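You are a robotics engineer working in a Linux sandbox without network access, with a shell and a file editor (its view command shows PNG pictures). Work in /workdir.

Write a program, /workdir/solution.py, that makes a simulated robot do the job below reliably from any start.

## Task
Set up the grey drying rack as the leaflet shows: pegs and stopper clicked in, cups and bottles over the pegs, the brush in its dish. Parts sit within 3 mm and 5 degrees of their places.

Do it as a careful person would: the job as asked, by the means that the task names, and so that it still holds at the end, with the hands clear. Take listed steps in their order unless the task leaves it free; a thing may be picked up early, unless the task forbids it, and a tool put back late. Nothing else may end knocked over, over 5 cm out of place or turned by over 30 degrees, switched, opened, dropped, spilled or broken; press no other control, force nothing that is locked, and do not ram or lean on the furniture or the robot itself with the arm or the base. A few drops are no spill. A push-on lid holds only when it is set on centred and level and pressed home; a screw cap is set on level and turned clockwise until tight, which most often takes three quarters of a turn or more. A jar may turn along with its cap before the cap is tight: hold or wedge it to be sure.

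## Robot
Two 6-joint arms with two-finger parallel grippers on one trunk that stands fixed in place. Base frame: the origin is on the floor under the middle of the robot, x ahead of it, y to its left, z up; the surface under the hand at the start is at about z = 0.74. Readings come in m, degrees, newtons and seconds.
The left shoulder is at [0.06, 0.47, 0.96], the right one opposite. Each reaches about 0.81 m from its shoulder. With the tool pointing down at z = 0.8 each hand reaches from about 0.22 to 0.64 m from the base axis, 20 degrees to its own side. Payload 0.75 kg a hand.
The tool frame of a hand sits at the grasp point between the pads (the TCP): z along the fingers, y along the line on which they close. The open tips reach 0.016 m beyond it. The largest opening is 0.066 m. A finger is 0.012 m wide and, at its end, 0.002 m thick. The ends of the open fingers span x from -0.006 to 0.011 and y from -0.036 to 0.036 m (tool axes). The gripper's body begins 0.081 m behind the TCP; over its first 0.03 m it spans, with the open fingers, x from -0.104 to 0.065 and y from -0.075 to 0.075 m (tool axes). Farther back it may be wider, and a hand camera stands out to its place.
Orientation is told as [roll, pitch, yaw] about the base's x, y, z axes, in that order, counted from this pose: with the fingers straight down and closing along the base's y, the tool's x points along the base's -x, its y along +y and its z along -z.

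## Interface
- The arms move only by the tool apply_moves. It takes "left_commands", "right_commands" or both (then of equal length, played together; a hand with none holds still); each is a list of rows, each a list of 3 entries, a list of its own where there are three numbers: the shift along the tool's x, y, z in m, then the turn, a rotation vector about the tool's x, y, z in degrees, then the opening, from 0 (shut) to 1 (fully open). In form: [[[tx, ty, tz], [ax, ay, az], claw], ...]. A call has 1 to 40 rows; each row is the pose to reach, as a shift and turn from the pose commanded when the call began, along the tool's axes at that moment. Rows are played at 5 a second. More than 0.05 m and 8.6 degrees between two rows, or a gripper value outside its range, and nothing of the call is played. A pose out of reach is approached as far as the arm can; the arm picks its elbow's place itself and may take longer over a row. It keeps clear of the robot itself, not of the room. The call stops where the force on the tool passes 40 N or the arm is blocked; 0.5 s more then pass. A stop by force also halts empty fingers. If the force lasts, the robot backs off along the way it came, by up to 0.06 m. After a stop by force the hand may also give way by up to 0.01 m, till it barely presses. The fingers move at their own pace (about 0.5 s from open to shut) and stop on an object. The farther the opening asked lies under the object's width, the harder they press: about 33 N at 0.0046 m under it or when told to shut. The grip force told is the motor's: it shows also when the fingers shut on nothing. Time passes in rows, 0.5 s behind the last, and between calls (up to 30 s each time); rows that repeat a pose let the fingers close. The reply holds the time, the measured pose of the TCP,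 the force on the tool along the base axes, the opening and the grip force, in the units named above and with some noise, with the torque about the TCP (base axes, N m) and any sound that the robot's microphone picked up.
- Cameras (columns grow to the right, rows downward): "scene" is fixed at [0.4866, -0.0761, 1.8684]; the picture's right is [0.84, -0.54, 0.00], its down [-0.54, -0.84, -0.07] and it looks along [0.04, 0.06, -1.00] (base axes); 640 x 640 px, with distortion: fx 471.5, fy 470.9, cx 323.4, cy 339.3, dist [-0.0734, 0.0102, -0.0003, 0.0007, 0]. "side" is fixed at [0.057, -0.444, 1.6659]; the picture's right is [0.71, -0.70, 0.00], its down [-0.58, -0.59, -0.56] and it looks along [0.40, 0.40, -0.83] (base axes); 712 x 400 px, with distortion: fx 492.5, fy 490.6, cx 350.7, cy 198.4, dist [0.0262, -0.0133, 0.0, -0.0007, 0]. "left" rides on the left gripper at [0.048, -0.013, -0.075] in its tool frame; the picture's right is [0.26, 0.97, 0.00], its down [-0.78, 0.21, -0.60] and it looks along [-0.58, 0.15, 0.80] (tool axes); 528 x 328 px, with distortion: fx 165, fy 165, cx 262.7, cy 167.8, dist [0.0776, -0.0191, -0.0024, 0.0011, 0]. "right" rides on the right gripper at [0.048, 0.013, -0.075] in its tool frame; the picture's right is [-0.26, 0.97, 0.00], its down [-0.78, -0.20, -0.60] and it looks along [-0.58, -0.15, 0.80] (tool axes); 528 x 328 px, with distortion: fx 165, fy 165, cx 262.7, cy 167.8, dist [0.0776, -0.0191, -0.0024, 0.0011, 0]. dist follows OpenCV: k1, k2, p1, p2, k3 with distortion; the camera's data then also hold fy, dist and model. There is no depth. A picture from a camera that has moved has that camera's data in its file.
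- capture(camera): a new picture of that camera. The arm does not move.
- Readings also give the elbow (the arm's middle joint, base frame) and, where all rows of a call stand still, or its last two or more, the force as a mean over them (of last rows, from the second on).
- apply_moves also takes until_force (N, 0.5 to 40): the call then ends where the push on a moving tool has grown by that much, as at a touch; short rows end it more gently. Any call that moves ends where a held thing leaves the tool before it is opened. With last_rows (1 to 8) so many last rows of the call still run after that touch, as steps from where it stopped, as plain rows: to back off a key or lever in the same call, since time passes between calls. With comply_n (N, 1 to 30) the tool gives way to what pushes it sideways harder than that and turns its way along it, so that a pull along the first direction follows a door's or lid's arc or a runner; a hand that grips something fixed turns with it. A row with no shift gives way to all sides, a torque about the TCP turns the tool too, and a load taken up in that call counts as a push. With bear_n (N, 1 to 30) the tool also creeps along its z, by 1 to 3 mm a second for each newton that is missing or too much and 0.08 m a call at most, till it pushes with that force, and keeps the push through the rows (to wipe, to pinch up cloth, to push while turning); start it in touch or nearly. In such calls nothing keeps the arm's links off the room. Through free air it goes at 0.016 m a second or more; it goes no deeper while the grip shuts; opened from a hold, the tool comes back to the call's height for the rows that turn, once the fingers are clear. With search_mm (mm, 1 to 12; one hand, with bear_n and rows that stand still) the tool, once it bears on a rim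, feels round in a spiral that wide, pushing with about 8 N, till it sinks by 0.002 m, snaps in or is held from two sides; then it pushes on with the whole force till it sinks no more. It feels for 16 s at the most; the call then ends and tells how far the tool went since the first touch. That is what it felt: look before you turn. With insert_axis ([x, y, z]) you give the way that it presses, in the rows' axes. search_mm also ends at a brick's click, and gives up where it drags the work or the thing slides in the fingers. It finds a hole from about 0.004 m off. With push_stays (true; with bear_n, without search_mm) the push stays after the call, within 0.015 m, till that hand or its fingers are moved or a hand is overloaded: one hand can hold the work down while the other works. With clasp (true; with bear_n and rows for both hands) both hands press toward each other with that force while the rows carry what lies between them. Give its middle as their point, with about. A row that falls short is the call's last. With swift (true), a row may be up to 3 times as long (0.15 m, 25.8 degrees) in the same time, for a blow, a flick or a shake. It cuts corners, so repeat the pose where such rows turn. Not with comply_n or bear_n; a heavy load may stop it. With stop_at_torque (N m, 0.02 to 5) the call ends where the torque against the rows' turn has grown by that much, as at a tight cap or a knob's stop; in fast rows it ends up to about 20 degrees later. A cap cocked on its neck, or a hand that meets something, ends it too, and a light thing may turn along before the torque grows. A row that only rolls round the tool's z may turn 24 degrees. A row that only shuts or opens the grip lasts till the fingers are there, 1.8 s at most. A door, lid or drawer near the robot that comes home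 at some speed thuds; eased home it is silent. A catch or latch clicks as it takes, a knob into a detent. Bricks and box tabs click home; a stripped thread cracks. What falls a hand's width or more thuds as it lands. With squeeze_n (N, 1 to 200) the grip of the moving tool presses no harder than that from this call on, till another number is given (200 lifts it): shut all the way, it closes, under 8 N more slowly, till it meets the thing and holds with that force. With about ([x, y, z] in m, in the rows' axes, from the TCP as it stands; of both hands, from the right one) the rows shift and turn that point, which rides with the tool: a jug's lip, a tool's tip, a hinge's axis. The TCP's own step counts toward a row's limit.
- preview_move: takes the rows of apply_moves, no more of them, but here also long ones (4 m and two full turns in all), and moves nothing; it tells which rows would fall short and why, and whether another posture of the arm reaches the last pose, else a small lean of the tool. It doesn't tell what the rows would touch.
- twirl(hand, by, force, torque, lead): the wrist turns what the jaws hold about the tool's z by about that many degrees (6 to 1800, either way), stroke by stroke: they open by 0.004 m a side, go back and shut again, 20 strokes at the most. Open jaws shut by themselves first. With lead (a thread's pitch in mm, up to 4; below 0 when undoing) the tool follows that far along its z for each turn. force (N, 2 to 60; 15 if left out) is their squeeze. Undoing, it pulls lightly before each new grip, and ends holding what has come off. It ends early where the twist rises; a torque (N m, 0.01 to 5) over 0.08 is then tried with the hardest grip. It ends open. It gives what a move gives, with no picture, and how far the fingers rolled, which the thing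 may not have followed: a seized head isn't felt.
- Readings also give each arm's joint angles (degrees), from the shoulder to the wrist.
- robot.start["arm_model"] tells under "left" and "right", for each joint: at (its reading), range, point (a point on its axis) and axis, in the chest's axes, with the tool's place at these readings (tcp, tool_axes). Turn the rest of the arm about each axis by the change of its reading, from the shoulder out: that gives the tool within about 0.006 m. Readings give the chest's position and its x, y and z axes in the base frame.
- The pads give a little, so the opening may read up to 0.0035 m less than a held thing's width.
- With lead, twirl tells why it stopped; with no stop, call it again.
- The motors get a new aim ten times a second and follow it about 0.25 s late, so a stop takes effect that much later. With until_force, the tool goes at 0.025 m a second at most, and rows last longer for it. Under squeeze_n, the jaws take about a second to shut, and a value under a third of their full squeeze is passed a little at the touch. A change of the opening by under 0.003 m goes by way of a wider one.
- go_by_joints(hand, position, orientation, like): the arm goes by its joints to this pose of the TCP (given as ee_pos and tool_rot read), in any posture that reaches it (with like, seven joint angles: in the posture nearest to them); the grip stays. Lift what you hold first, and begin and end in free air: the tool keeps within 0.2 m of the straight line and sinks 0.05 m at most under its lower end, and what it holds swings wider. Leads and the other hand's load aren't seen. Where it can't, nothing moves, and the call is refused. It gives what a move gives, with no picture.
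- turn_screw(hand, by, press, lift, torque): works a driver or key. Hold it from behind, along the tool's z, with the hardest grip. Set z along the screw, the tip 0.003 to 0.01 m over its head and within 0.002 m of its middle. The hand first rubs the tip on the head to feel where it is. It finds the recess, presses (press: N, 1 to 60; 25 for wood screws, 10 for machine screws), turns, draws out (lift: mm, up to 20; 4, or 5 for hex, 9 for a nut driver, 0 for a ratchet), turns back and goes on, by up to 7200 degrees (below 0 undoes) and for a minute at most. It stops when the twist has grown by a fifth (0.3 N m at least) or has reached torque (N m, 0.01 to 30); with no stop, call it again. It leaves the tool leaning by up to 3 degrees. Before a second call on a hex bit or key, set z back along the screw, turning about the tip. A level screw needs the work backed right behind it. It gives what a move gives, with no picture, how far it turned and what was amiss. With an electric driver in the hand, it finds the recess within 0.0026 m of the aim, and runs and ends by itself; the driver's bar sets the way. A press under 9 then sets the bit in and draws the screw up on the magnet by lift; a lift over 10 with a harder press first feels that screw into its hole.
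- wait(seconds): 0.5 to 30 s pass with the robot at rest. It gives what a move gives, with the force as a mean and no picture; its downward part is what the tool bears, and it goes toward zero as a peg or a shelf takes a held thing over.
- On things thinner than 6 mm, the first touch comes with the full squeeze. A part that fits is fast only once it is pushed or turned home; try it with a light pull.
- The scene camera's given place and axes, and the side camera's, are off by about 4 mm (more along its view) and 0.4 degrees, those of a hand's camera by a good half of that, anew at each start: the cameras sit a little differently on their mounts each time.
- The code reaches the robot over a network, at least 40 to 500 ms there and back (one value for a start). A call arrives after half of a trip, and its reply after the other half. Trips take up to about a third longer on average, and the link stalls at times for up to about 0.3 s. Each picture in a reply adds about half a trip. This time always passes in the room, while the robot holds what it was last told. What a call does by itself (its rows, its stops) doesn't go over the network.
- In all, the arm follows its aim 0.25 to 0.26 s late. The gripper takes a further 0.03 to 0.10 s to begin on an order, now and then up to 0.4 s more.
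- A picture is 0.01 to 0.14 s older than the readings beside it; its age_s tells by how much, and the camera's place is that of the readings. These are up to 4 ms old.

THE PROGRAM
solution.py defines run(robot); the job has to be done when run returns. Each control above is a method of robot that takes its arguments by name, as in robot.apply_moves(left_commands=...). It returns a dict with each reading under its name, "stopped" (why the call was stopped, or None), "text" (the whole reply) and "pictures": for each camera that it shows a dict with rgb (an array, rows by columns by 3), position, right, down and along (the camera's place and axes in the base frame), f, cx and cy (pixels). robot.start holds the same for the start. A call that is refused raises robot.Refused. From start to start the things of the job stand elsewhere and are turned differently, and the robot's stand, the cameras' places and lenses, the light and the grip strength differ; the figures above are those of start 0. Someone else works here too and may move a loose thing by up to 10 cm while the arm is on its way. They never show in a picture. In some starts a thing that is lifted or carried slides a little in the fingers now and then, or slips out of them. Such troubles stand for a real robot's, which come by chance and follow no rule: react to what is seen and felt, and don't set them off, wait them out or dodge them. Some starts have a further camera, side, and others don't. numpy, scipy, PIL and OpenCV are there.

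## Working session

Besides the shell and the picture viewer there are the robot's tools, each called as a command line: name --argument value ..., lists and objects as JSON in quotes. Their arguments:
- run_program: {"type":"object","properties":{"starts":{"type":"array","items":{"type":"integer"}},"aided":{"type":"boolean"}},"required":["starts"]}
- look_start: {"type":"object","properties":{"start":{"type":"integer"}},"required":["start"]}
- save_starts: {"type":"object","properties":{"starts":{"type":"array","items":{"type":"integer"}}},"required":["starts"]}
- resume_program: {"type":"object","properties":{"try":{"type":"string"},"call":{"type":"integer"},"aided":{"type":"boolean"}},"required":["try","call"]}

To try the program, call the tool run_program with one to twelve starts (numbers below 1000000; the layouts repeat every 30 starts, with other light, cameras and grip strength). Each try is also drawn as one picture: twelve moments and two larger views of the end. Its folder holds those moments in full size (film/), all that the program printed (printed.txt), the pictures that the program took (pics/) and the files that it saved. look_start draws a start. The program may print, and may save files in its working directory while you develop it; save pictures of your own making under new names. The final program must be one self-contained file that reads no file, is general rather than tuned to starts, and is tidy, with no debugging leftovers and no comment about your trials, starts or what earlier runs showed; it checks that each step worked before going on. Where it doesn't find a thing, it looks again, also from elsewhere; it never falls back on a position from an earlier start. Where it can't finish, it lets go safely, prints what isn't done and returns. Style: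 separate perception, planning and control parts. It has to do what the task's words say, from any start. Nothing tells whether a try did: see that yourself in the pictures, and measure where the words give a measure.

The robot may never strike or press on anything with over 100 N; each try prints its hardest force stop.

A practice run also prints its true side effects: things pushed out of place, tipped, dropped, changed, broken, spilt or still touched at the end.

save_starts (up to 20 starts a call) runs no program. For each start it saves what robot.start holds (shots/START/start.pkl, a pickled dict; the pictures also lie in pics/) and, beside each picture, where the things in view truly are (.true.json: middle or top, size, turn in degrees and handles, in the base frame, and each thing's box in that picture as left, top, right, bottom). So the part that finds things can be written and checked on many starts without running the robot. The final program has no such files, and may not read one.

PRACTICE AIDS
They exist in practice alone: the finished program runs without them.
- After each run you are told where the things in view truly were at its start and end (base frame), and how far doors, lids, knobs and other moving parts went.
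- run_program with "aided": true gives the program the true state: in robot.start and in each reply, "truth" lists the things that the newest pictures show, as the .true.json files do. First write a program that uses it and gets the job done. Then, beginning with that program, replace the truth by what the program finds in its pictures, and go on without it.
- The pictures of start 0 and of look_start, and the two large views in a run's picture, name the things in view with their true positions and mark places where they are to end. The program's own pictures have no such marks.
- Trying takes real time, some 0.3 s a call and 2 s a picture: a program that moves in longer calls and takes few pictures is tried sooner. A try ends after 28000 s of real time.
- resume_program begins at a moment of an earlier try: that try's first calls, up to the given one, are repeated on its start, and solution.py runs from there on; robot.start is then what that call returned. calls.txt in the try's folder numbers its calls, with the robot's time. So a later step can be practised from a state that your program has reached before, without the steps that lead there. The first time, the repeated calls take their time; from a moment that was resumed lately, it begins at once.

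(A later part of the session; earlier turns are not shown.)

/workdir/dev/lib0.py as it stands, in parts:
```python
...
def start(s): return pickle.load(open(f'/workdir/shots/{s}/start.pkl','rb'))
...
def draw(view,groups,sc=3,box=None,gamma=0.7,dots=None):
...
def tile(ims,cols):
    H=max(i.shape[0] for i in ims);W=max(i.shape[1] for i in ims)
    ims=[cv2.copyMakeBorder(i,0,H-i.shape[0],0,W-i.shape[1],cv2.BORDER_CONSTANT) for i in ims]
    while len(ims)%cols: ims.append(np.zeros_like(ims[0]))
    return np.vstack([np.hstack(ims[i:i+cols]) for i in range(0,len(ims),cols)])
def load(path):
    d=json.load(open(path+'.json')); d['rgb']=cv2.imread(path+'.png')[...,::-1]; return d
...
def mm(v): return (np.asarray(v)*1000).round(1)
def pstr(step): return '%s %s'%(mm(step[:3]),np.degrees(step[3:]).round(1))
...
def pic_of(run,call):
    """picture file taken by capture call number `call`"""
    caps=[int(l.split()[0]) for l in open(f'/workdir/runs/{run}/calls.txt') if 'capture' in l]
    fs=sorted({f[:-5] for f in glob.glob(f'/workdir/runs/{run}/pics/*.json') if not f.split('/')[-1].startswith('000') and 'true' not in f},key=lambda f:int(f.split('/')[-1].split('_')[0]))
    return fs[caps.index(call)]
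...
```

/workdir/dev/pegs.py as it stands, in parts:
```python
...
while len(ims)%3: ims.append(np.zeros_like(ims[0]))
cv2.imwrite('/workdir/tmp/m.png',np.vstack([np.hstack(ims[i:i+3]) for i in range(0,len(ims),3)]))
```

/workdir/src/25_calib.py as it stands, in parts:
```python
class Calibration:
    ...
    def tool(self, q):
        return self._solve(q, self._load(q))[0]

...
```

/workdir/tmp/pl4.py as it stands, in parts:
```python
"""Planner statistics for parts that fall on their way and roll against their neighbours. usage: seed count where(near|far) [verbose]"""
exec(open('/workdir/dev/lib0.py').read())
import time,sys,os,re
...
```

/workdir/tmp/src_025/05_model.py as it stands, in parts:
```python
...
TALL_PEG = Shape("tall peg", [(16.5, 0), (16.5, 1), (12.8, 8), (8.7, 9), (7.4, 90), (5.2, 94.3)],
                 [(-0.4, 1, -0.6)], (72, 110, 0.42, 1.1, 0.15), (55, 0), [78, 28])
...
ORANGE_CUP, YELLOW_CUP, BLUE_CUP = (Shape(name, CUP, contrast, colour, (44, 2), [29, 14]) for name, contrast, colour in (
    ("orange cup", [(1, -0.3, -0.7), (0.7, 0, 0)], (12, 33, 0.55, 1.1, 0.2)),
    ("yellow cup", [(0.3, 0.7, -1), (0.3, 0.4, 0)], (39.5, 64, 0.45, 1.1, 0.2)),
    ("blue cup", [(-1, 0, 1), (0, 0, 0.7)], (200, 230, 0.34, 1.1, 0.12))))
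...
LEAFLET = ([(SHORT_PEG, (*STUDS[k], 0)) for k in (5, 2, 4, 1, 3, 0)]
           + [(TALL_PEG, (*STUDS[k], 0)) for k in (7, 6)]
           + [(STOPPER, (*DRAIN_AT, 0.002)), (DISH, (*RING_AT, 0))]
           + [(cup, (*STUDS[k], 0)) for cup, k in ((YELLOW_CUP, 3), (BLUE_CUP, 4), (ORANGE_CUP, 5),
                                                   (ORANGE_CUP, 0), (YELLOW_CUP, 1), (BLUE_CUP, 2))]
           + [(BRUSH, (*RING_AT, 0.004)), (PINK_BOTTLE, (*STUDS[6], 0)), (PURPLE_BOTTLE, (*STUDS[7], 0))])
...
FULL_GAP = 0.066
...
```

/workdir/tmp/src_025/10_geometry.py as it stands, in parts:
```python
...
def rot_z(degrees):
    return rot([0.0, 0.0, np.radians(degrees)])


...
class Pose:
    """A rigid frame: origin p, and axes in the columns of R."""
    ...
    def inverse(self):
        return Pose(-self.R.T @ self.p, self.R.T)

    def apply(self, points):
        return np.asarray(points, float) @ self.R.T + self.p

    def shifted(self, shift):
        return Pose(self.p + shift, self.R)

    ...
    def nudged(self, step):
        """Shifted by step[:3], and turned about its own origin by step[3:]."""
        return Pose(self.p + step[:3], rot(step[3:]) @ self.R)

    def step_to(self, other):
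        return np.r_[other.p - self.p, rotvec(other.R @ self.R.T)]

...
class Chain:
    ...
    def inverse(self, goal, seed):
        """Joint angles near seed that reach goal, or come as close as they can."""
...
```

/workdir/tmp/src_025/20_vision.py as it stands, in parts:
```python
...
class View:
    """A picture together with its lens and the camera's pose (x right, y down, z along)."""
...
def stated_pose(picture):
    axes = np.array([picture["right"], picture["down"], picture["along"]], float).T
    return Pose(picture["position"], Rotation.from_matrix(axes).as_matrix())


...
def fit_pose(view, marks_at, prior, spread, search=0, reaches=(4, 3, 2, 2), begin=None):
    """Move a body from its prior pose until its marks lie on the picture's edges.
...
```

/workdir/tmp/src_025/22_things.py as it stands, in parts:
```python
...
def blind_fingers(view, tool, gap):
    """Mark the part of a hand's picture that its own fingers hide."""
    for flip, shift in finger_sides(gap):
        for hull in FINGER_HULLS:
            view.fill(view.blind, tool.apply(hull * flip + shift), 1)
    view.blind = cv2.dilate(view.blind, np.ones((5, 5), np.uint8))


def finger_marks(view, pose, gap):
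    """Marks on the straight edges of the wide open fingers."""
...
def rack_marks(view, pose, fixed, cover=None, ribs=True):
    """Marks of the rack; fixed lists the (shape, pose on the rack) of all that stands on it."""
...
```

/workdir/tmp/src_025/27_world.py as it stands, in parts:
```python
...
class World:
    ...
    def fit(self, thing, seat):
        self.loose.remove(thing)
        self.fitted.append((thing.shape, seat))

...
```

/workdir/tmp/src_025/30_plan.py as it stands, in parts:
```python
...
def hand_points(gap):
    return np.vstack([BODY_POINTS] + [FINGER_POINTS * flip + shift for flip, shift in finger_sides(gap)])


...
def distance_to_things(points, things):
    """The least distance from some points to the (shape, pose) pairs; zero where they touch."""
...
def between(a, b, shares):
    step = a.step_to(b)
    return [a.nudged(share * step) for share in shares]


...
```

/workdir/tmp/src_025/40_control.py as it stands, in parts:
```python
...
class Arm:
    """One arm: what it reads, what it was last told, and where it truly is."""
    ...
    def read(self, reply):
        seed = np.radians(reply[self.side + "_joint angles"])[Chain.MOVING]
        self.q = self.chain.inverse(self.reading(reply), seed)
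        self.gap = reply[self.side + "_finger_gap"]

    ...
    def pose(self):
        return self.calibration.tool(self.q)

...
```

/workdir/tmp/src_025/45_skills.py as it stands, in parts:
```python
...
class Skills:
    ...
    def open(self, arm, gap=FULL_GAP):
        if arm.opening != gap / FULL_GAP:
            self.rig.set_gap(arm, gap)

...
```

View /workdir/runs/025_start441/film.png

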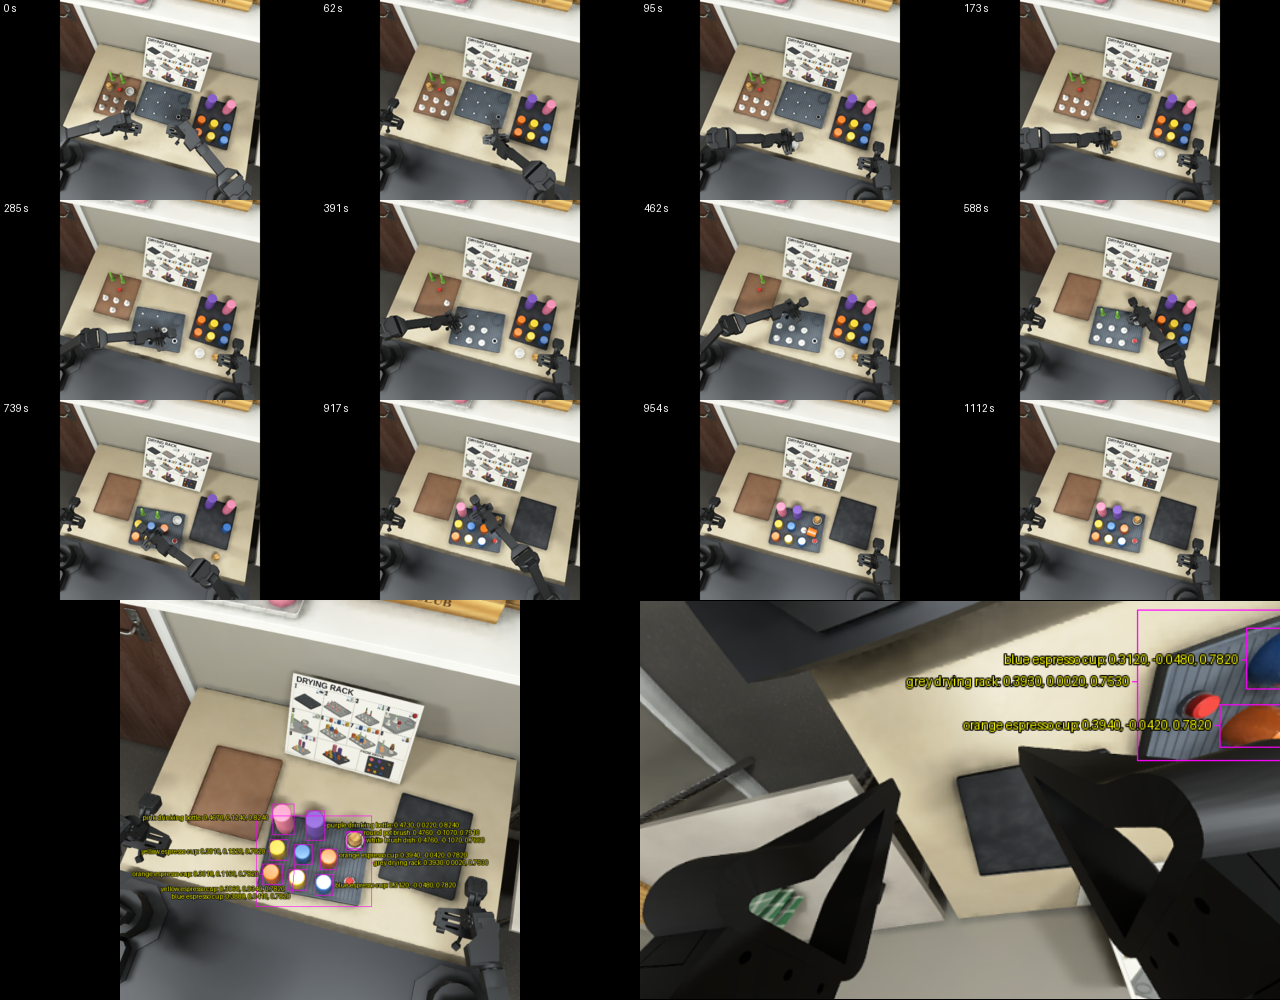

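```bash
cd /workdir; awk '$2>835' runs/025_start441/calls.txt | awk '{printf "%s:%s:%s ", $1,$2,substr($4,1,3)}'; echo; python - <<'E'
exec(open('/workdir/dev/lib0.py').read())
run='025_start441'
caps=[(int(l.split()[0]),float(l.split()[1])) for l in open(f'/workdir/runs/{run}/calls.txt') if 'capture' in l]
ims=[]
for n,t in caps:
    if 855<t<985:
        f=pic_of(run,n); im=cv2.imread(f+'.png')
        if f.endswith('scene'): im=cv2.resize(im[280:480,160:482],(528,328))
        else: im=im[::-1,::-1].copy()
        im=(255*(im/255)**0.75).astype(np.uint8)
        cv2.putText(im,'%d %.0fs %s'%(n,t,f.split('_')[-1]),(5,20),0,0.7,(0,255,255),2); ims.append(im)
print(len(ims))
cv2.imwrite('/workdir/tmp/m.png',tile(ims[:15],3)); cv2.imwrite('/workdir/tmp/m2.png',tile(ims[15:30],3))
E
```

```text
564:836.7:app 565:836.7:cap 566:838.1:app 567:838.1:cap 568:839.1:app 569:842.9:app 570:843.0:cap 571:844.0:app 572:845.6:app 573:846.8:app 574:846.9:cap 575:847.9:app 576:848.9:app 577:849.9:app 578:850.8:app 579:851.8:app 580:853.0:app 581:855.3:app 582:855.4:cap 583:856.8:app 584:856.8:cap 585:860.6:app 586:860.7:cap 587:861.7:app 588:862.8:app 589:864.0:app 590:864.0:cap 591:865.1:app 592:866.1:app 593:867.3:app 594:869.6:app 595:869.7:cap 596:869.9:cap 597:874.1:app 598:878.3:app 599:878.4:cap 600:879.6:app 601:880.6:app 602:884.5:app 603:884.6:cap 604:885.8:app 605:886.7:app 606:887.7:app 607:889.4:app 608:890.5:app 609:895.9:app 610:896.0:cap 611:899.0:app 612:899.1:cap 613:900.4:app 614:901.5:app 615:904.1:app 616:904.2:cap 617:905.6:app 618:905.6:cap 619:906.8:app 620:907.8:app 621:911.8:app 622:911.8:cap 623:913.2:app 624:914.2:app 625:915.4:app 626:917.0:app 627:918.2:app 628:918.2:cap 629:919.3:app 630:920.3:app 631:921.2:app 632:922.4:app 633:924.8:app 634:924.8:cap 635:930.1:app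 636:934.0:app 637:934.0:cap 638:939.1:app 639:944.4:app 640:944.4:cap 641:947.1:app 642:947.2:cap 643:948.7:app 644:953.1:app 645:953.2:cap 646:954.1:cap 647:958.5:app 648:958.5:cap 649:961.7:app 650:961.7:cap 651:970.4:app 652:974.8:app 653:974.8:cap 654:976.3:app 655:979.8:app 656:979.9:cap 657:981.1:app 658:982.1:app 659:983.0:app 660:984.7:app 661:986.5:app 662:990.7:app 663:990.7:cap 664:992.1:app 665:993.3:app 666:995.5:app 667:1002.3:app 668:1002.3:cap 669:1005.5:app 670:1005.5:cap 671:1007.4:app 672:1010.9:app 673:1011.0:cap 674:1012.2:app 675:1013.5:app 676:1017.1:app 677:1017.2:cap 678:1018.4:app 679:1019.3:app 680:1020.3:app 681:1021.5:app 682:1022.6:app 683:1030.0:app 684:1030.1:cap 685:1031.5:app 686:1032.7:app 687:1034.8:app 688:1038.7:app 689:1038.7:cap 690:1040.1:app 691:1041.5:app 692:1042.7:app 693:1045.4:app 694:1045.5:cap 695:1046.7:app 696:1047.7:app 697:1048.8:app 698:1050.0:app 699:1055.6:app 700:1055.6:cap 701:1057.8:app 702:1057.8:cap 703:1058.9:app 704:1059.9:app 705:1060.8:app 706:1061.8:app 707:1062.8:app 708:1063.9:app 709:1065.7:app 710:1065.8:cap 711:1070.7:app 712:1074.5:app 713:1074.5:cap 714:1078.7:app 715:1083.7:app 716:1083.7:cap 717:1086.1:app 718:1086.1:cap 719:1089.2:app 720:1089.2:cap 721:1093.9:app 722:1097.9:app 723:1097.9:cap 724:1102.2:app 725:1107.0:app 726:1107.1:cap 727:1112.1:app 
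24
```

View /workdir/tmp/m.png

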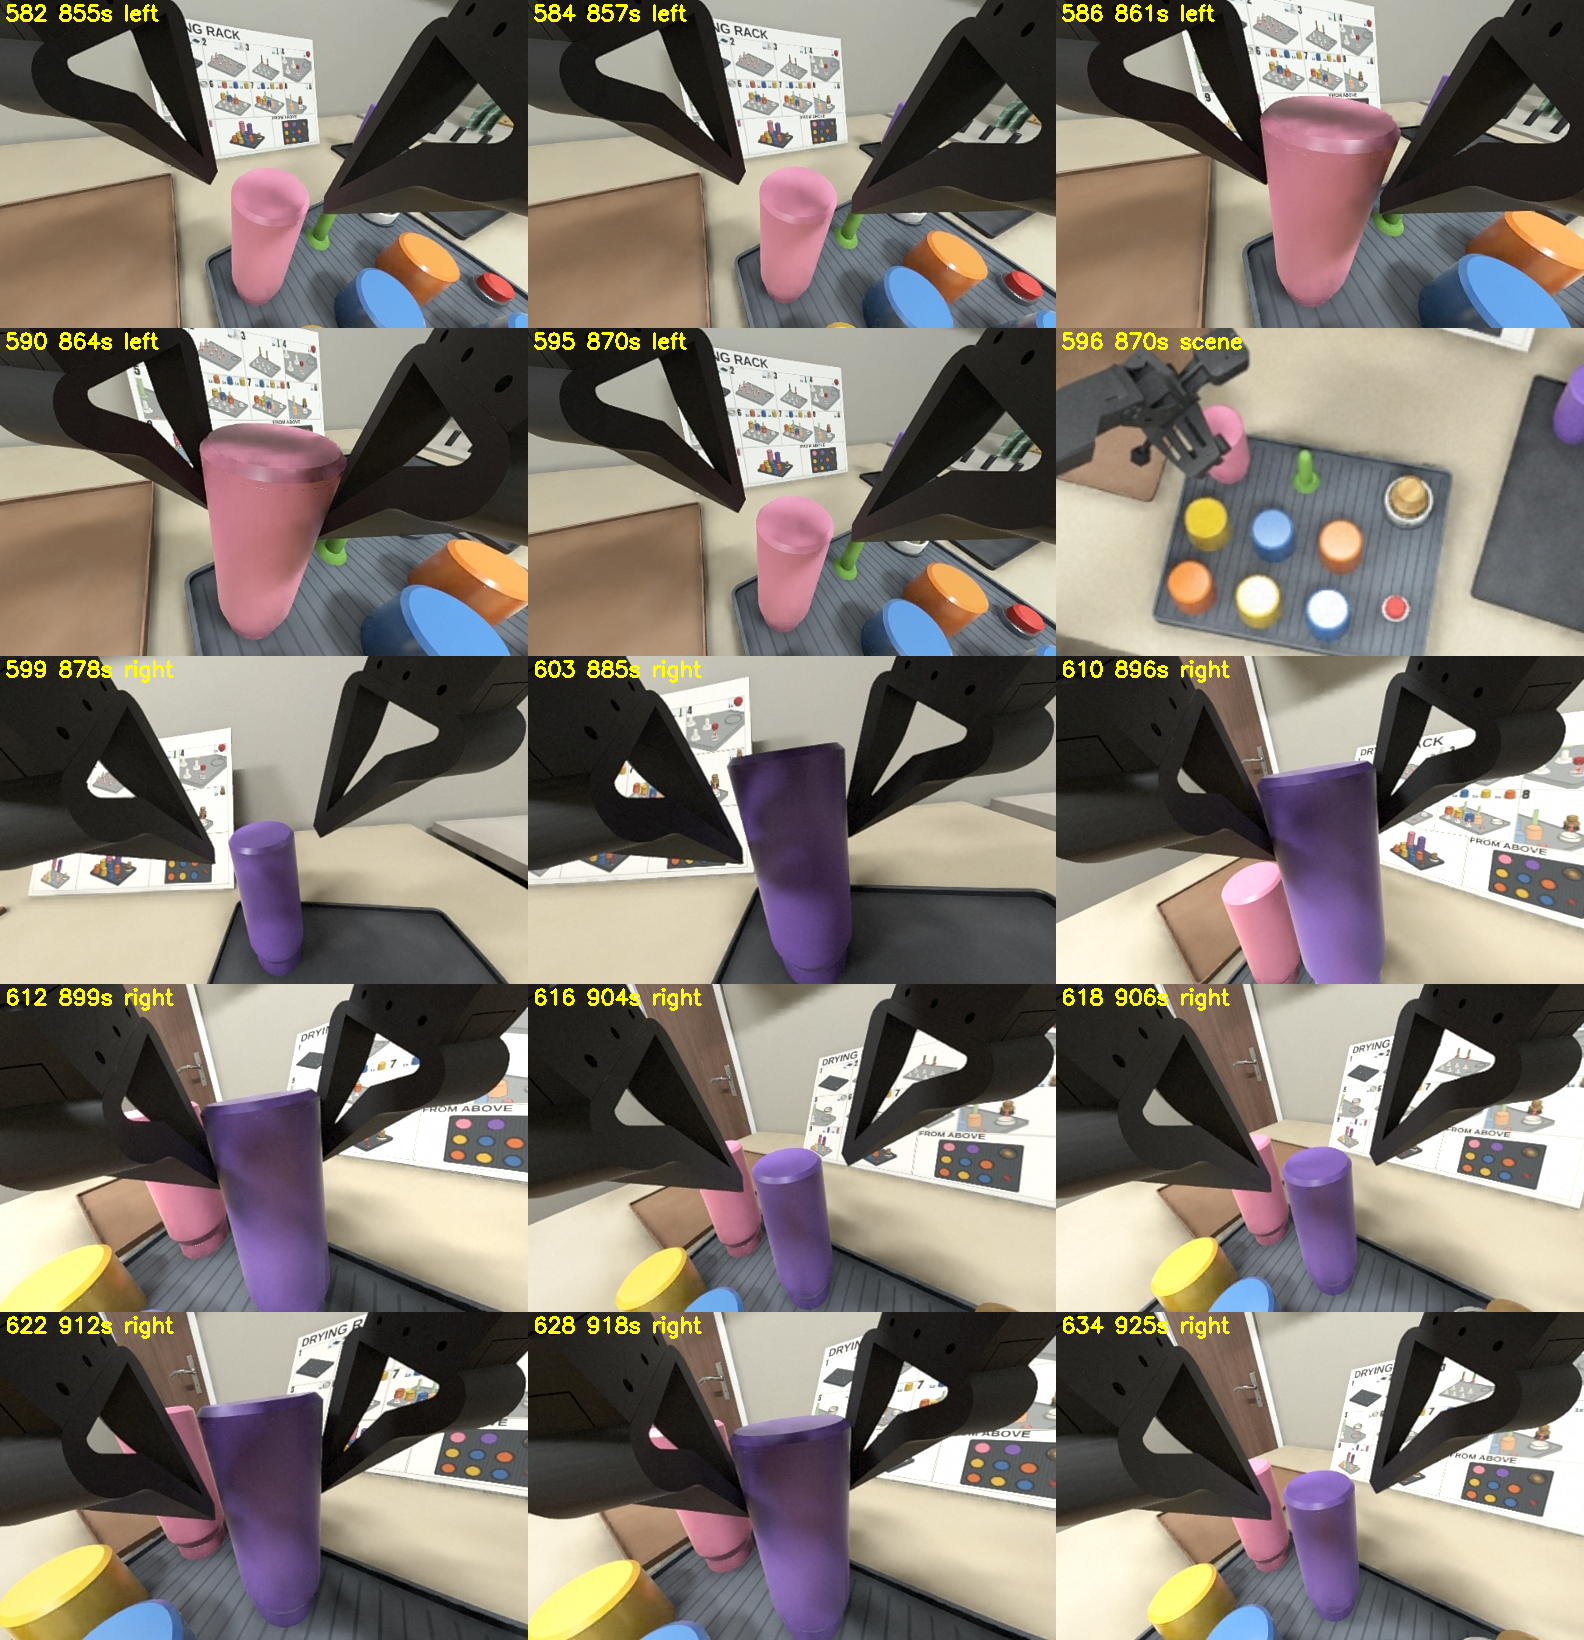

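View /workdir/tmp/m2.png

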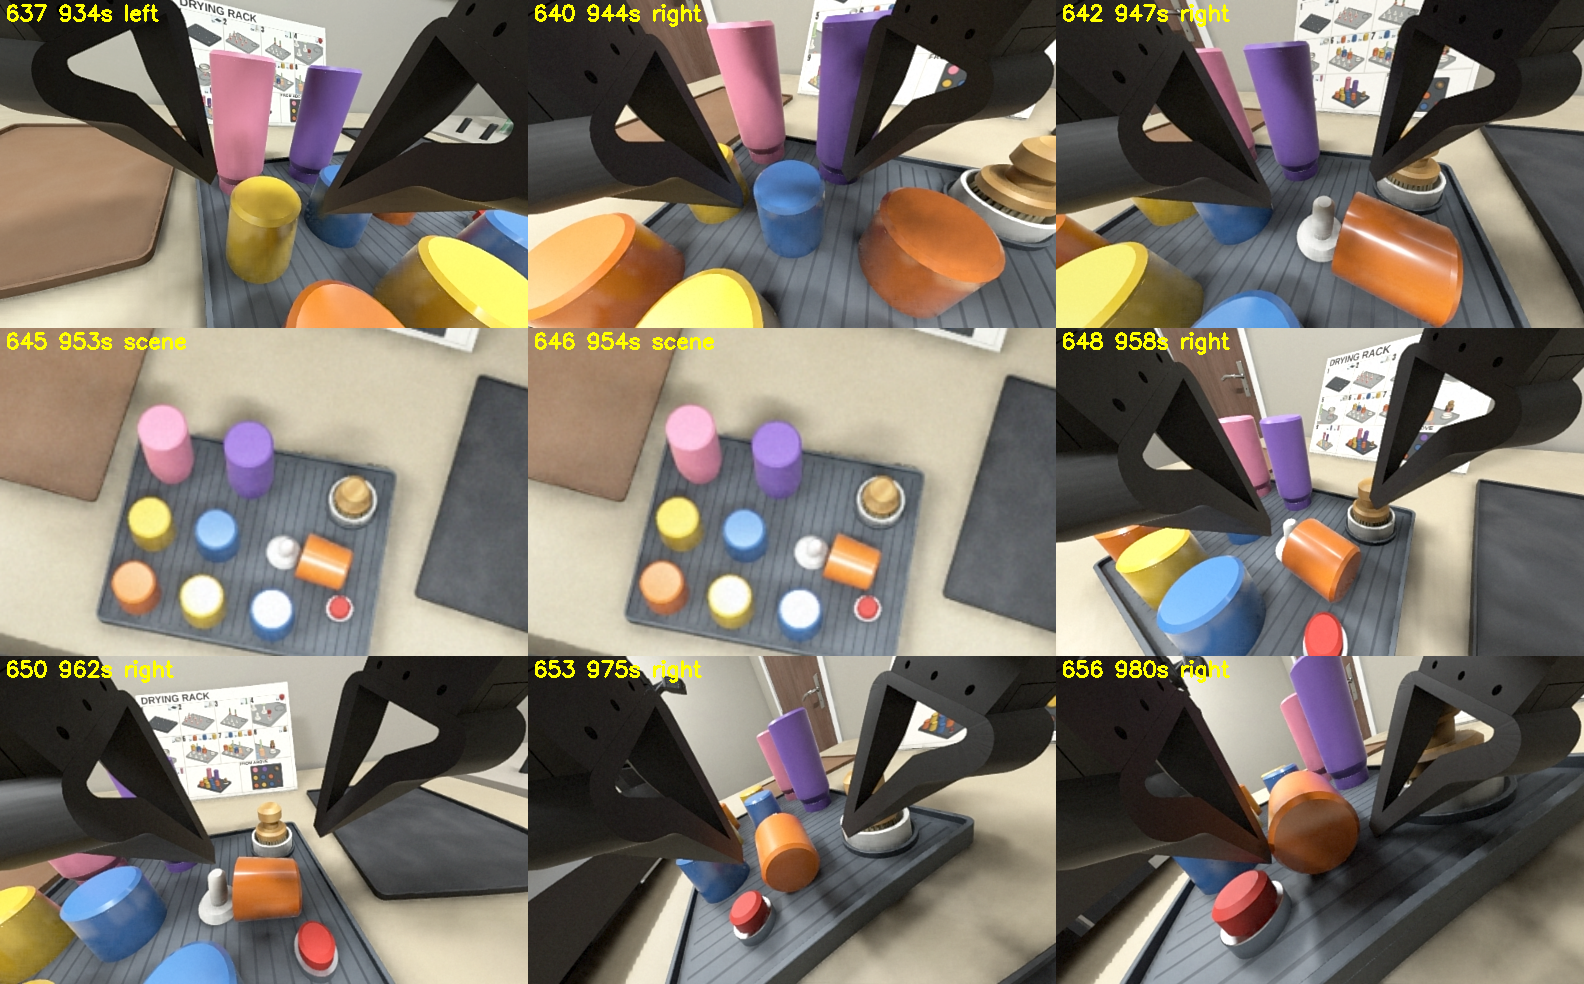

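```bash
cd /workdir; cat > tmp/an441.py <<'E'
exec(open('/workdir/dev/lib0.py').read())
run='025_start441'
rack=Pose([0.393,0.002,0.7535],rot_z(4))
things=[(s,Pose(rack.apply(p))) for s,p in LEAFLET[9:]]
st=start(21); arm=Arm(st,'right')
P={}
for n in (640,642):
    p=load(pic_of(run,n)); tool=stated_pose(p)@arm.calibration.stated_mount.inverse(); P[n]=tool
    print(n,mm(tool.p),'axis',tool.axis,'y',tool.R[:,1],'age',p.get('age_s'))
    pts=tool.apply(hand_points(FULL_GAP))
    print('  lowest',mm(pts[np.argmin(pts[:,2])]),[(s.name,int(1000*distance_to_things(pts,[(s,q)]))) for s,q in things if distance_to_things(pts,[(s,q)])<0.05])
for k,t in enumerate(between(P[640],P[642],np.linspace(0,1,9))):
    pts=t.apply(hand_points(FULL_GAP)); print(k,mm(t.p),[(s.name,int(1000*distance_to_things(pts,[(s,q)]))) for s,q in things if distance_to_things(pts,[(s,q)])<0.03])
E
python tmp/an441.py
cat > solution.py <<'E'
def run(robot):
    s=robot.start
    print(s['text'][:1500])
    r=robot.capture(camera='scene')
    for t in r.get('truth',[]):
        if 'orange' in t['name'] or 'peg' in t['name'] or 'rack' in t['name']: print(t['name'],t['centre'],t['tilt'],t['foot_top_z'])
E
```

```text
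640 [382.5  28.1 834.4] axis [ 0.16  0.15 -0.98] y [-0.62  0.78  0.02] age 0.022
  lowest [399.   -0.5 816.2] [('yellow cup', 40), ('blue cup', 10), ('orange cup', 16), ('yellow cup', 29), ('pink bottle', 42), ('purple bottle', 27)]
642 [391.  -54.1 836.2] axis [ 0.25  0.18 -0.95] y [-0.54  0.84  0.02] age 0.027
  lowest [406.  -83.3 817.6] [('blue cup', 38), ('orange cup', 9), ('blue cup', 35), ('brush', 46)]
0 [382.5  28.1 834.4] [('blue cup', 10), ('orange cup', 16), ('yellow cup', 29), ('purple bottle', 27)]
1 [383.6  17.8 834.7] [('blue cup', 8), ('orange cup', 9), ('yellow cup', 28)]
2 [384.6   7.5 834.9] [('blue cup', 8), ('orange cup', 6), ('yellow cup', 28)]
3 [385.7  -2.8 835.1] [('blue cup', 9), ('orange cup', 6)]
4 [386.8 -13.  835.3] [('blue cup', 10), ('orange cup', 6)]
5 [387.8 -23.3 835.5] [('blue cup', 15), ('orange cup', 6)]
6 [388.9 -33.6 835.8] [('blue cup', 21), ('orange cup', 6)]
7 [390.  -43.8 836. ] [('blue cup', 29), ('orange cup', 11)]
8 [391.  -54.1 836.2] [('orange cup', 9)]
```

resume_program --try "025_start441" --call 641 --aided true

```text
start 441: the program ran to its end; ended at 947 s after 1 calls; force stops 0; side effects: none; picture: runs/026_start441/film.png
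truly, at the start (base frame, m): grey drying rack middle [0.568, 0.01, 0.753], turned -93.0 degrees; yellow espresso cup middle [0.425, -0.334, 0.772], turned -93.0 degrees; blue espresso cup middle [0.42, -0.417, 0.772], turned -93.0 degrees; orange espresso cup middle [0.43, -0.251, 0.772], turned -93.0 degrees; orange espresso cup middle [0.515, -0.256, 0.772], turned -93.0 degrees; yellow espresso cup middle [0.511, -0.339, 0.772], turned -93.0 degrees; blue espresso cup middle [0.506, -0.422, 0.772], turned -93.0 degrees; pink drinking bottle middle [0.629, -0.406, 0.814], turned -93.0 degrees; purple drinking bottle middle [0.636, -0.286, 0.814], turned -93.0 degrees; white brush dish middle [0.597, 0.255, 0.756], turned -90.0 degrees; round pot brush middle [0.591, 0.4, 0.777], turned -90.0 degrees; short white peg middle [0.441, 0.407, 0.766], turned -90.0 degrees; short white peg middle [0.441, 0.329, 0.766], turned -90.0 degrees; short white peg middle [0.442, 0.251, 0.766], turned -90.0 degrees; short white peg middle [0.513, 0.407, 0.766], turned -90.0 degrees; short white peg middle [0.513, 0.329, 0.766], turned -90.0 degrees
truly, at the end (base frame, m): grey drying rack middle [0.393, 0.002, 0.753], turned -86.0 degrees; yellow espresso cup middle [0.381, 0.122, 0.782], turned -82.0 degrees; blue espresso cup middle [0.388, 0.041, 0.782], turned -44.0 degrees; orange espresso cup middle [0.388, -0.093, 0.78], turned 4.0 degrees; orange espresso cup middle [0.301, 0.116, 0.782], turned -80.0 degrees; yellow espresso cup middle [0.306, 0.034, 0.782], turned -81.0 degrees; blue espresso cup middle [0.312, -0.048, 0.782], turned -41.0 degrees; pink drinking bottle middle [0.467, 0.124, 0.824], turned -74.0 degrees; purple drinking bottle middle [0.473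, 0.022, 0.824], turned -60.0 degrees; white brush dish middle [0.476, -0.107, 0.766], turned -157.0 degrees; round pot brush middle [0.476, -0.107, 0.791], turned -169.0 degrees; short white peg middle [0.394, -0.044, 0.778], turned -137.0 degrees; short white peg middle [0.388, 0.04, 0.776], turned -122.0 degrees; short white peg middle [0.313, -0.048, 0.776], turned -122.0 degrees; short white peg middle [0.306, 0.034, 0.776], turned -143.0 degrees; short white peg middle [0.382, 0.122, 0.776], turned -123.0 degrees
clock: 947.1
left_ee_pos: [0.2462, 0.4152, 0.9817]
left_tool_rot: [-2.4, -1.7, -2.1]
left_wrist_force: [2.2, -1.7, -3.3]
left_ft_torque: [-0.03, -0.15, 0.04]
left_finger_gap: 0.066
left_grip_force: 0.1
left_joint angles: [14.3, -31.5, 0.0, 134.2, 2.1, 75.3, 11.6]
left_elbow: [-0.0431, 0.4961, 1.2469]
right_ee_pos: [0.3915, -0.0541, 0.8361]
right_tool_rot: [1.4, -17.9, 32.5]
right_wrist_force: [10.0, 12.1, -3.9]
right_ft_torque: [-0.24, 0.22, -0.15]
right_finger_gap: 0.066
right_grip_force: 0.2
right_joint angles: [53.3, 33.2, 0.0, 87.3, -7.4, 42.5, 25.3]
right_elbow: [0.1881, -0.2982, 1.1781]
right joints allow a turn about the tool's z of: [150.0, -200.0]
chest position: [-0.0, -0.0001, 0.9601]
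chest axes: [[1.0, 0.0, 0.0], [0.0, 1.0, 0.0], [0.0, 0.0, 1.0]]
grey drying rack [0.393, 0.002, 0.753] 0 [0.74, 0.766]
orange espresso cup [0.388, -0.093, 0.78] 93 [0.743, 0.818]
orange espresso cup [0.301, 0.116, 0.782] 0 [0.754, 0.811]
short white peg [0.394, -0.044, 0.778] 7 [0.753, 0.804]
short white peg [0.388, 0.04, 0.776] 0 [0.754, 0.798]
short white peg [0.313, -0.048, 0.776] 0 [0.754, 0.798]
short white peg [0.306, 0.034, 0.776] 0 [0.754, 0.798]
short white peg [0.382, 0.122, 0.776] 0 [0.754, 0.798]
```

```bash
cd /workdir; python dev/build.py final; cmp solution.py tmp/solution_025.py && echo same; cat src/20_vision.py | sed -n 1,120p | grep -n "def \|class " ; cat src/22_things.py
```

```text
2263 lines
same
5:class View:
8:    def __init__(self, picture, pose=None, gains=(1.0, 1.0, 1.0)):
18:    def likeness(self, colour):
34:    def project(self, points, pose=None):
47:    def rays(self, pixels):
53:    def on_plane(self, pixels, z):
57:    def depth(self, points):
60:    def inside(self, pixels, margin=2):
63:    def lookup(self, image, pixels):
67:    def sample(self, pixels):
73:    def fill(self, image, points, value):
80:def whiter_than_ground(rgb):
88:def within_patches(mask):
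97:def stated_pose(picture):
102:def circle(radius, z, count=24):
107:def draw_solid(view, image, shape, pose, value):
113:def solid_outline(view, shape, pose, spacing=2.5):
def finger_sides(gap):
    return [(np.array([1, sign, 1]), np.array([0, sign * gap / 2, 0])) for sign in (-1, 1)]


def blind_fingers(view, tool, gap):
    """Mark the part of a hand's picture that its own fingers hide."""
    for flip, shift in finger_sides(gap):
        for hull in FINGER_HULLS:
            view.fill(view.blind, tool.apply(hull * flip + shift), 1)
    view.blind = cv2.dilate(view.blind, np.ones((5, 5), np.uint8))


def finger_marks(view, pose, gap):
    """Marks on the straight edges of the wide open fingers."""
    points, normals = [], []
    eye = pose.inverse().apply(view.pose.p)
    for flip, shift in finger_sides(gap):
        corners = FINGER_EDGE * flip + shift
        for a, b, share in zip(corners, corners[1:], (np.linspace(0.1, 0.95, 20), np.linspace(0.3, 0.7, 3),
                                                      np.linspace(0.08, 0.8, 20))):
            normal = unit(np.cross(b - a, a - eye))
            normal *= np.sign(normal @ ((a + b) - (corners[0] + corners[3])))
            points.append(a + share[:, None] * (b - a))
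            normals.append(np.tile(normal, (len(share), 1)))
    return [Marks(view, pose, np.vstack(points), np.vstack(normals), [DARK])]


def on_rack(xy, z=0.0):
    return Pose([xy[0], xy[1], z])


def rack_marks(view, pose, fixed, cover=None, ribs=True):
    """Marks of the rack; fixed lists the (shape, pose on the rack) of all that stands on it."""
    placed = sorted(((shape, pose @ seat, seat) for shape, seat in fixed),
                    key=lambda item: np.linalg.norm((item[1].p - view.pose.p)[:2]))
    cover = np.zeros_like(view.blind) if cover is None else cover.copy()
    groups = []
    for shape, place, seat in placed:
        if view.depth(place.p) > 0.03 and view.inside(view.project(place.p), -40):
            if shape in LANDMARKS:
                groups.append(solid_marks(view, shape, pose, cover, seat))
                groups[-1].weight = LANDMARKS[shape]
            cover |= cover_of(view, [(shape, place)])
    eye = pose.inverse().apply(view.pose.p)
    points, normals = [], []
    for across in (0, 1):
        for sign in (-1, 1):
            run = np.arange(-RACK_HALF[1 - across] + 0.015, RACK_HALF[1 - across] - 0.014, 0.008)
            side = np.zeros((len(run), 3))
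            side[:, across], side[:, 1 - across] = sign * RACK_HALF[across], run
            side[:, 2] = -RACK_FLOOR if sign * eye[across] > RACK_HALF[across] else RACK_RIM
            points.append(side)
            normals.append(np.tile(sign * np.eye(3)[across], (len(run), 1)))
    lines = [Marks(view, pose, np.vstack(points), np.vstack(normals), [(-0.6, -0.4, 0.3)], weight=0.3)]
    if ribs:
        x, y = np.meshgrid(np.linspace(-0.105, 0.105, 22), RIB_PITCH * np.arange(-12, 13))
        points = np.c_[x.ravel(), y.ravel(), np.zeros(x.size)]
        marks = Marks(view, pose, points, np.tile([0.0, 1.0, 0.0], (len(points), 1)), [BRIGHT], line=RIB_WIDTH)
        beside = view.project(pose.apply(marks.points + [0, RIB_PITCH, 0])) - marks.pixels
        lines.append(marks.keep(np.sum(beside * marks.across, 1) > 6))
    return groups + [marks.keep(view.lookup(cover, marks.pixels) == 0) for marks in lines]


def fit_solid(view, shape, guess, spread, search, cover=None):
    return fit_pose(view, lambda pose: [solid_marks(view, shape, pose, cover)], guess, spread, search)


def bright_spots(view, largest):
    """Pixels of small bright things, up to largest pixels across, on a dark ground."""
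    grey = cv2.GaussianBlur(view.rgb.min(2), (0, 0), 0.8)
    ground = cv2.morphologyEx(grey, cv2.MORPH_OPEN, np.ones((largest, largest), np.uint8))
    mask = (grey > 1.35 * ground + 12) & (view.blind == 0)
    count, _, stats, centres = cv2.connectedComponentsWithStats(mask.astype(np.uint8))
    w, h, area = stats[1:, 2], stats[1:, 3], stats[1:, 4]
    return centres[1:][(area >= 4) & (area > 0.5 * w * h) & (np.maximum(w, h) < 2.3 * np.minimum(w, h))]


def aim_at_studs(view, studs):
    """The turn of a roughly known camera that lays the given studs on bright spots; None if none does."""
    spots = bright_spots(view, 25)
    if len(spots) < 4:
        return None
    seen, wanted = view.rays(spots), unit(studs - view.pose.p)
    pairs = np.argwhere(wanted @ seen.T > np.cos(np.radians(12)))
    best, best_score = None, 3.5
    for index, (i, a) in enumerate(pairs):
        for j, b in pairs[:index]:
            if i != j and a != b and abs(angle_between(wanted[i], wanted[j]) - angle_between(seen[a], seen[b])) < 2.5:
                turn = Rotation.align_vectors(wanted[[i, j]], seen[[a, b]])[0]
                miss = np.linalg.norm(wanted[:, None] - turn.apply(seen), axis=2)
                score = np.exp(-(miss.min(1) / 0.035) ** 2).sum() - (turn.magnitude() / 0.2) ** 2
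                if score > best_score:
                    near = miss.min(1) < 0.06
                    best, best_score = (studs[near], spots[miss.argmin(1)[near]]), score
    if best is None:
        return None
    spread = np.r_[0.02, 0.02, 0.01, 0.1, 0.1, 0.1]
    step = least_squares(lambda s: np.r_[(view.project(best[0], view.pose.nudged(s * spread)) - best[1]).ravel(), s],
                         np.zeros(6), loss="soft_l1").x
    return view.pose.nudged(step * spread)
```

```bash
cd /workdir; cat > tmp/an441b.py <<'E'
exec(open('/workdir/dev/lib0.py').read())
run='025_start441'
rack=Pose([0.393,0.002,0.7535],rot_z(4))
fixed=[(s,Pose(p)) for s,p in LEAFLET[6:] if s is not TALL_PEG]
things=[(s,Pose(rack.apply(p))) for s,p in LEAFLET[9:]]
st=start(21); arm=Arm(st,'right'); sm=arm.calibration.stated_mount
# mount from the fingers
f=[pic_of(run,26)]; p=load(f[0]); print(f)
v=View(p,sm); fit=fit_pose(v,lambda pose:finger_marks(v,pose,0.066),Pose(),[0.003]*3+[1e-5]*3,8,(5,3,2)); print('fingers',mm(fit.pose.p),fit.support)
mount=sm.shifted(-fit.pose.p)
ims=[]
for n in (640,642,720):
    p=load(pic_of(run,n)); cam=stated_pose(p); tool=cam@sm.inverse(); v=View(p,tool@mount); blind_fingers(v,tool,0.066)
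    fx=[(s,q) for s,q in fixed if not (n==642 and s is ORANGE_CUP and q.p[1]<0)]
    best=None
    rng=np.random.default_rng(0)
    for k in range(25):
        v.pose=(tool@mount).nudged(np.r_[rng.normal(0,0.003,3),rng.normal(0,0.025,3)]*(k>0))
        ft=fit_pose(v,lambda pose:rack_marks(v,pose,fx,ribs=False),rack,[0.01]*3+[0.05]*3,14,(6,4,3))
        ft=fit_pose(v,lambda pose:rack_marks(v,pose,fx),rack,[0.01]*3+[0.05]*3,0,(3,2,2),ft.pose)
        if best is None or ft.support>best[0].support: best=(ft,v.pose)
    ft,v.pose=best; truecam=rack@ft.pose.inverse()@v.pose
    tl=truecam@mount.inverse()
    print(n,'support %.2f'%ft.support,'stated tool',mm(tool.p),'true tool',mm(tl.p),pstr(tool.step_to(tl)))
    pts=tl.apply(hand_points(FULL_GAP)); print('  lowest',mm(pts[np.argmin(pts[:,2])]),[(s.name,int(1000*distance_to_things(pts,[(s,q)]))) for s,q in things if distance_to_things(pts,[(s,q)])<0.03])
    ims.append(draw(v,rack_marks(v,ft.pose,fx),2)[::-1,::-1])
cv2.imwrite('/workdir/tmp/m.png',np.vstack(ims[:2]))
E
python tmp/an441b.py
```

```text
['/workdir/runs/025_start441/pics/031_right']
fingers [-2.4 -2.6  4.2] 0.9302325581395349
640 support 0.82 stated tool [382.5  28.1 834.4] true tool [379.7  30.4 831. ] [-2.8  2.3 -3.4] [-0.3 -2.2  3.1]
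  lowest [354.5  52.  813.2] [('blue cup', 8), ('orange cup', 18), ('yellow cup', 23), ('purple bottle', 26)]
642 support 0.69 stated tool [391.  -54.1 836.2] true tool [388.1 -51.3 834.1] [-2.9  2.8 -2.1] [-0.5 -2.3  3.3]
  lowest [366.5 -26.4 815.9] [('orange cup', 8)]
720 support 0.97 stated tool [ 467.2 -118.4  848.5] true tool [ 464.4 -116.8  847.4] [-2.8  1.6 -1.1] [-0.7 -2.2  3. ]
  lowest [440.8 -93.6 829.3] [('brush', 20)]
```

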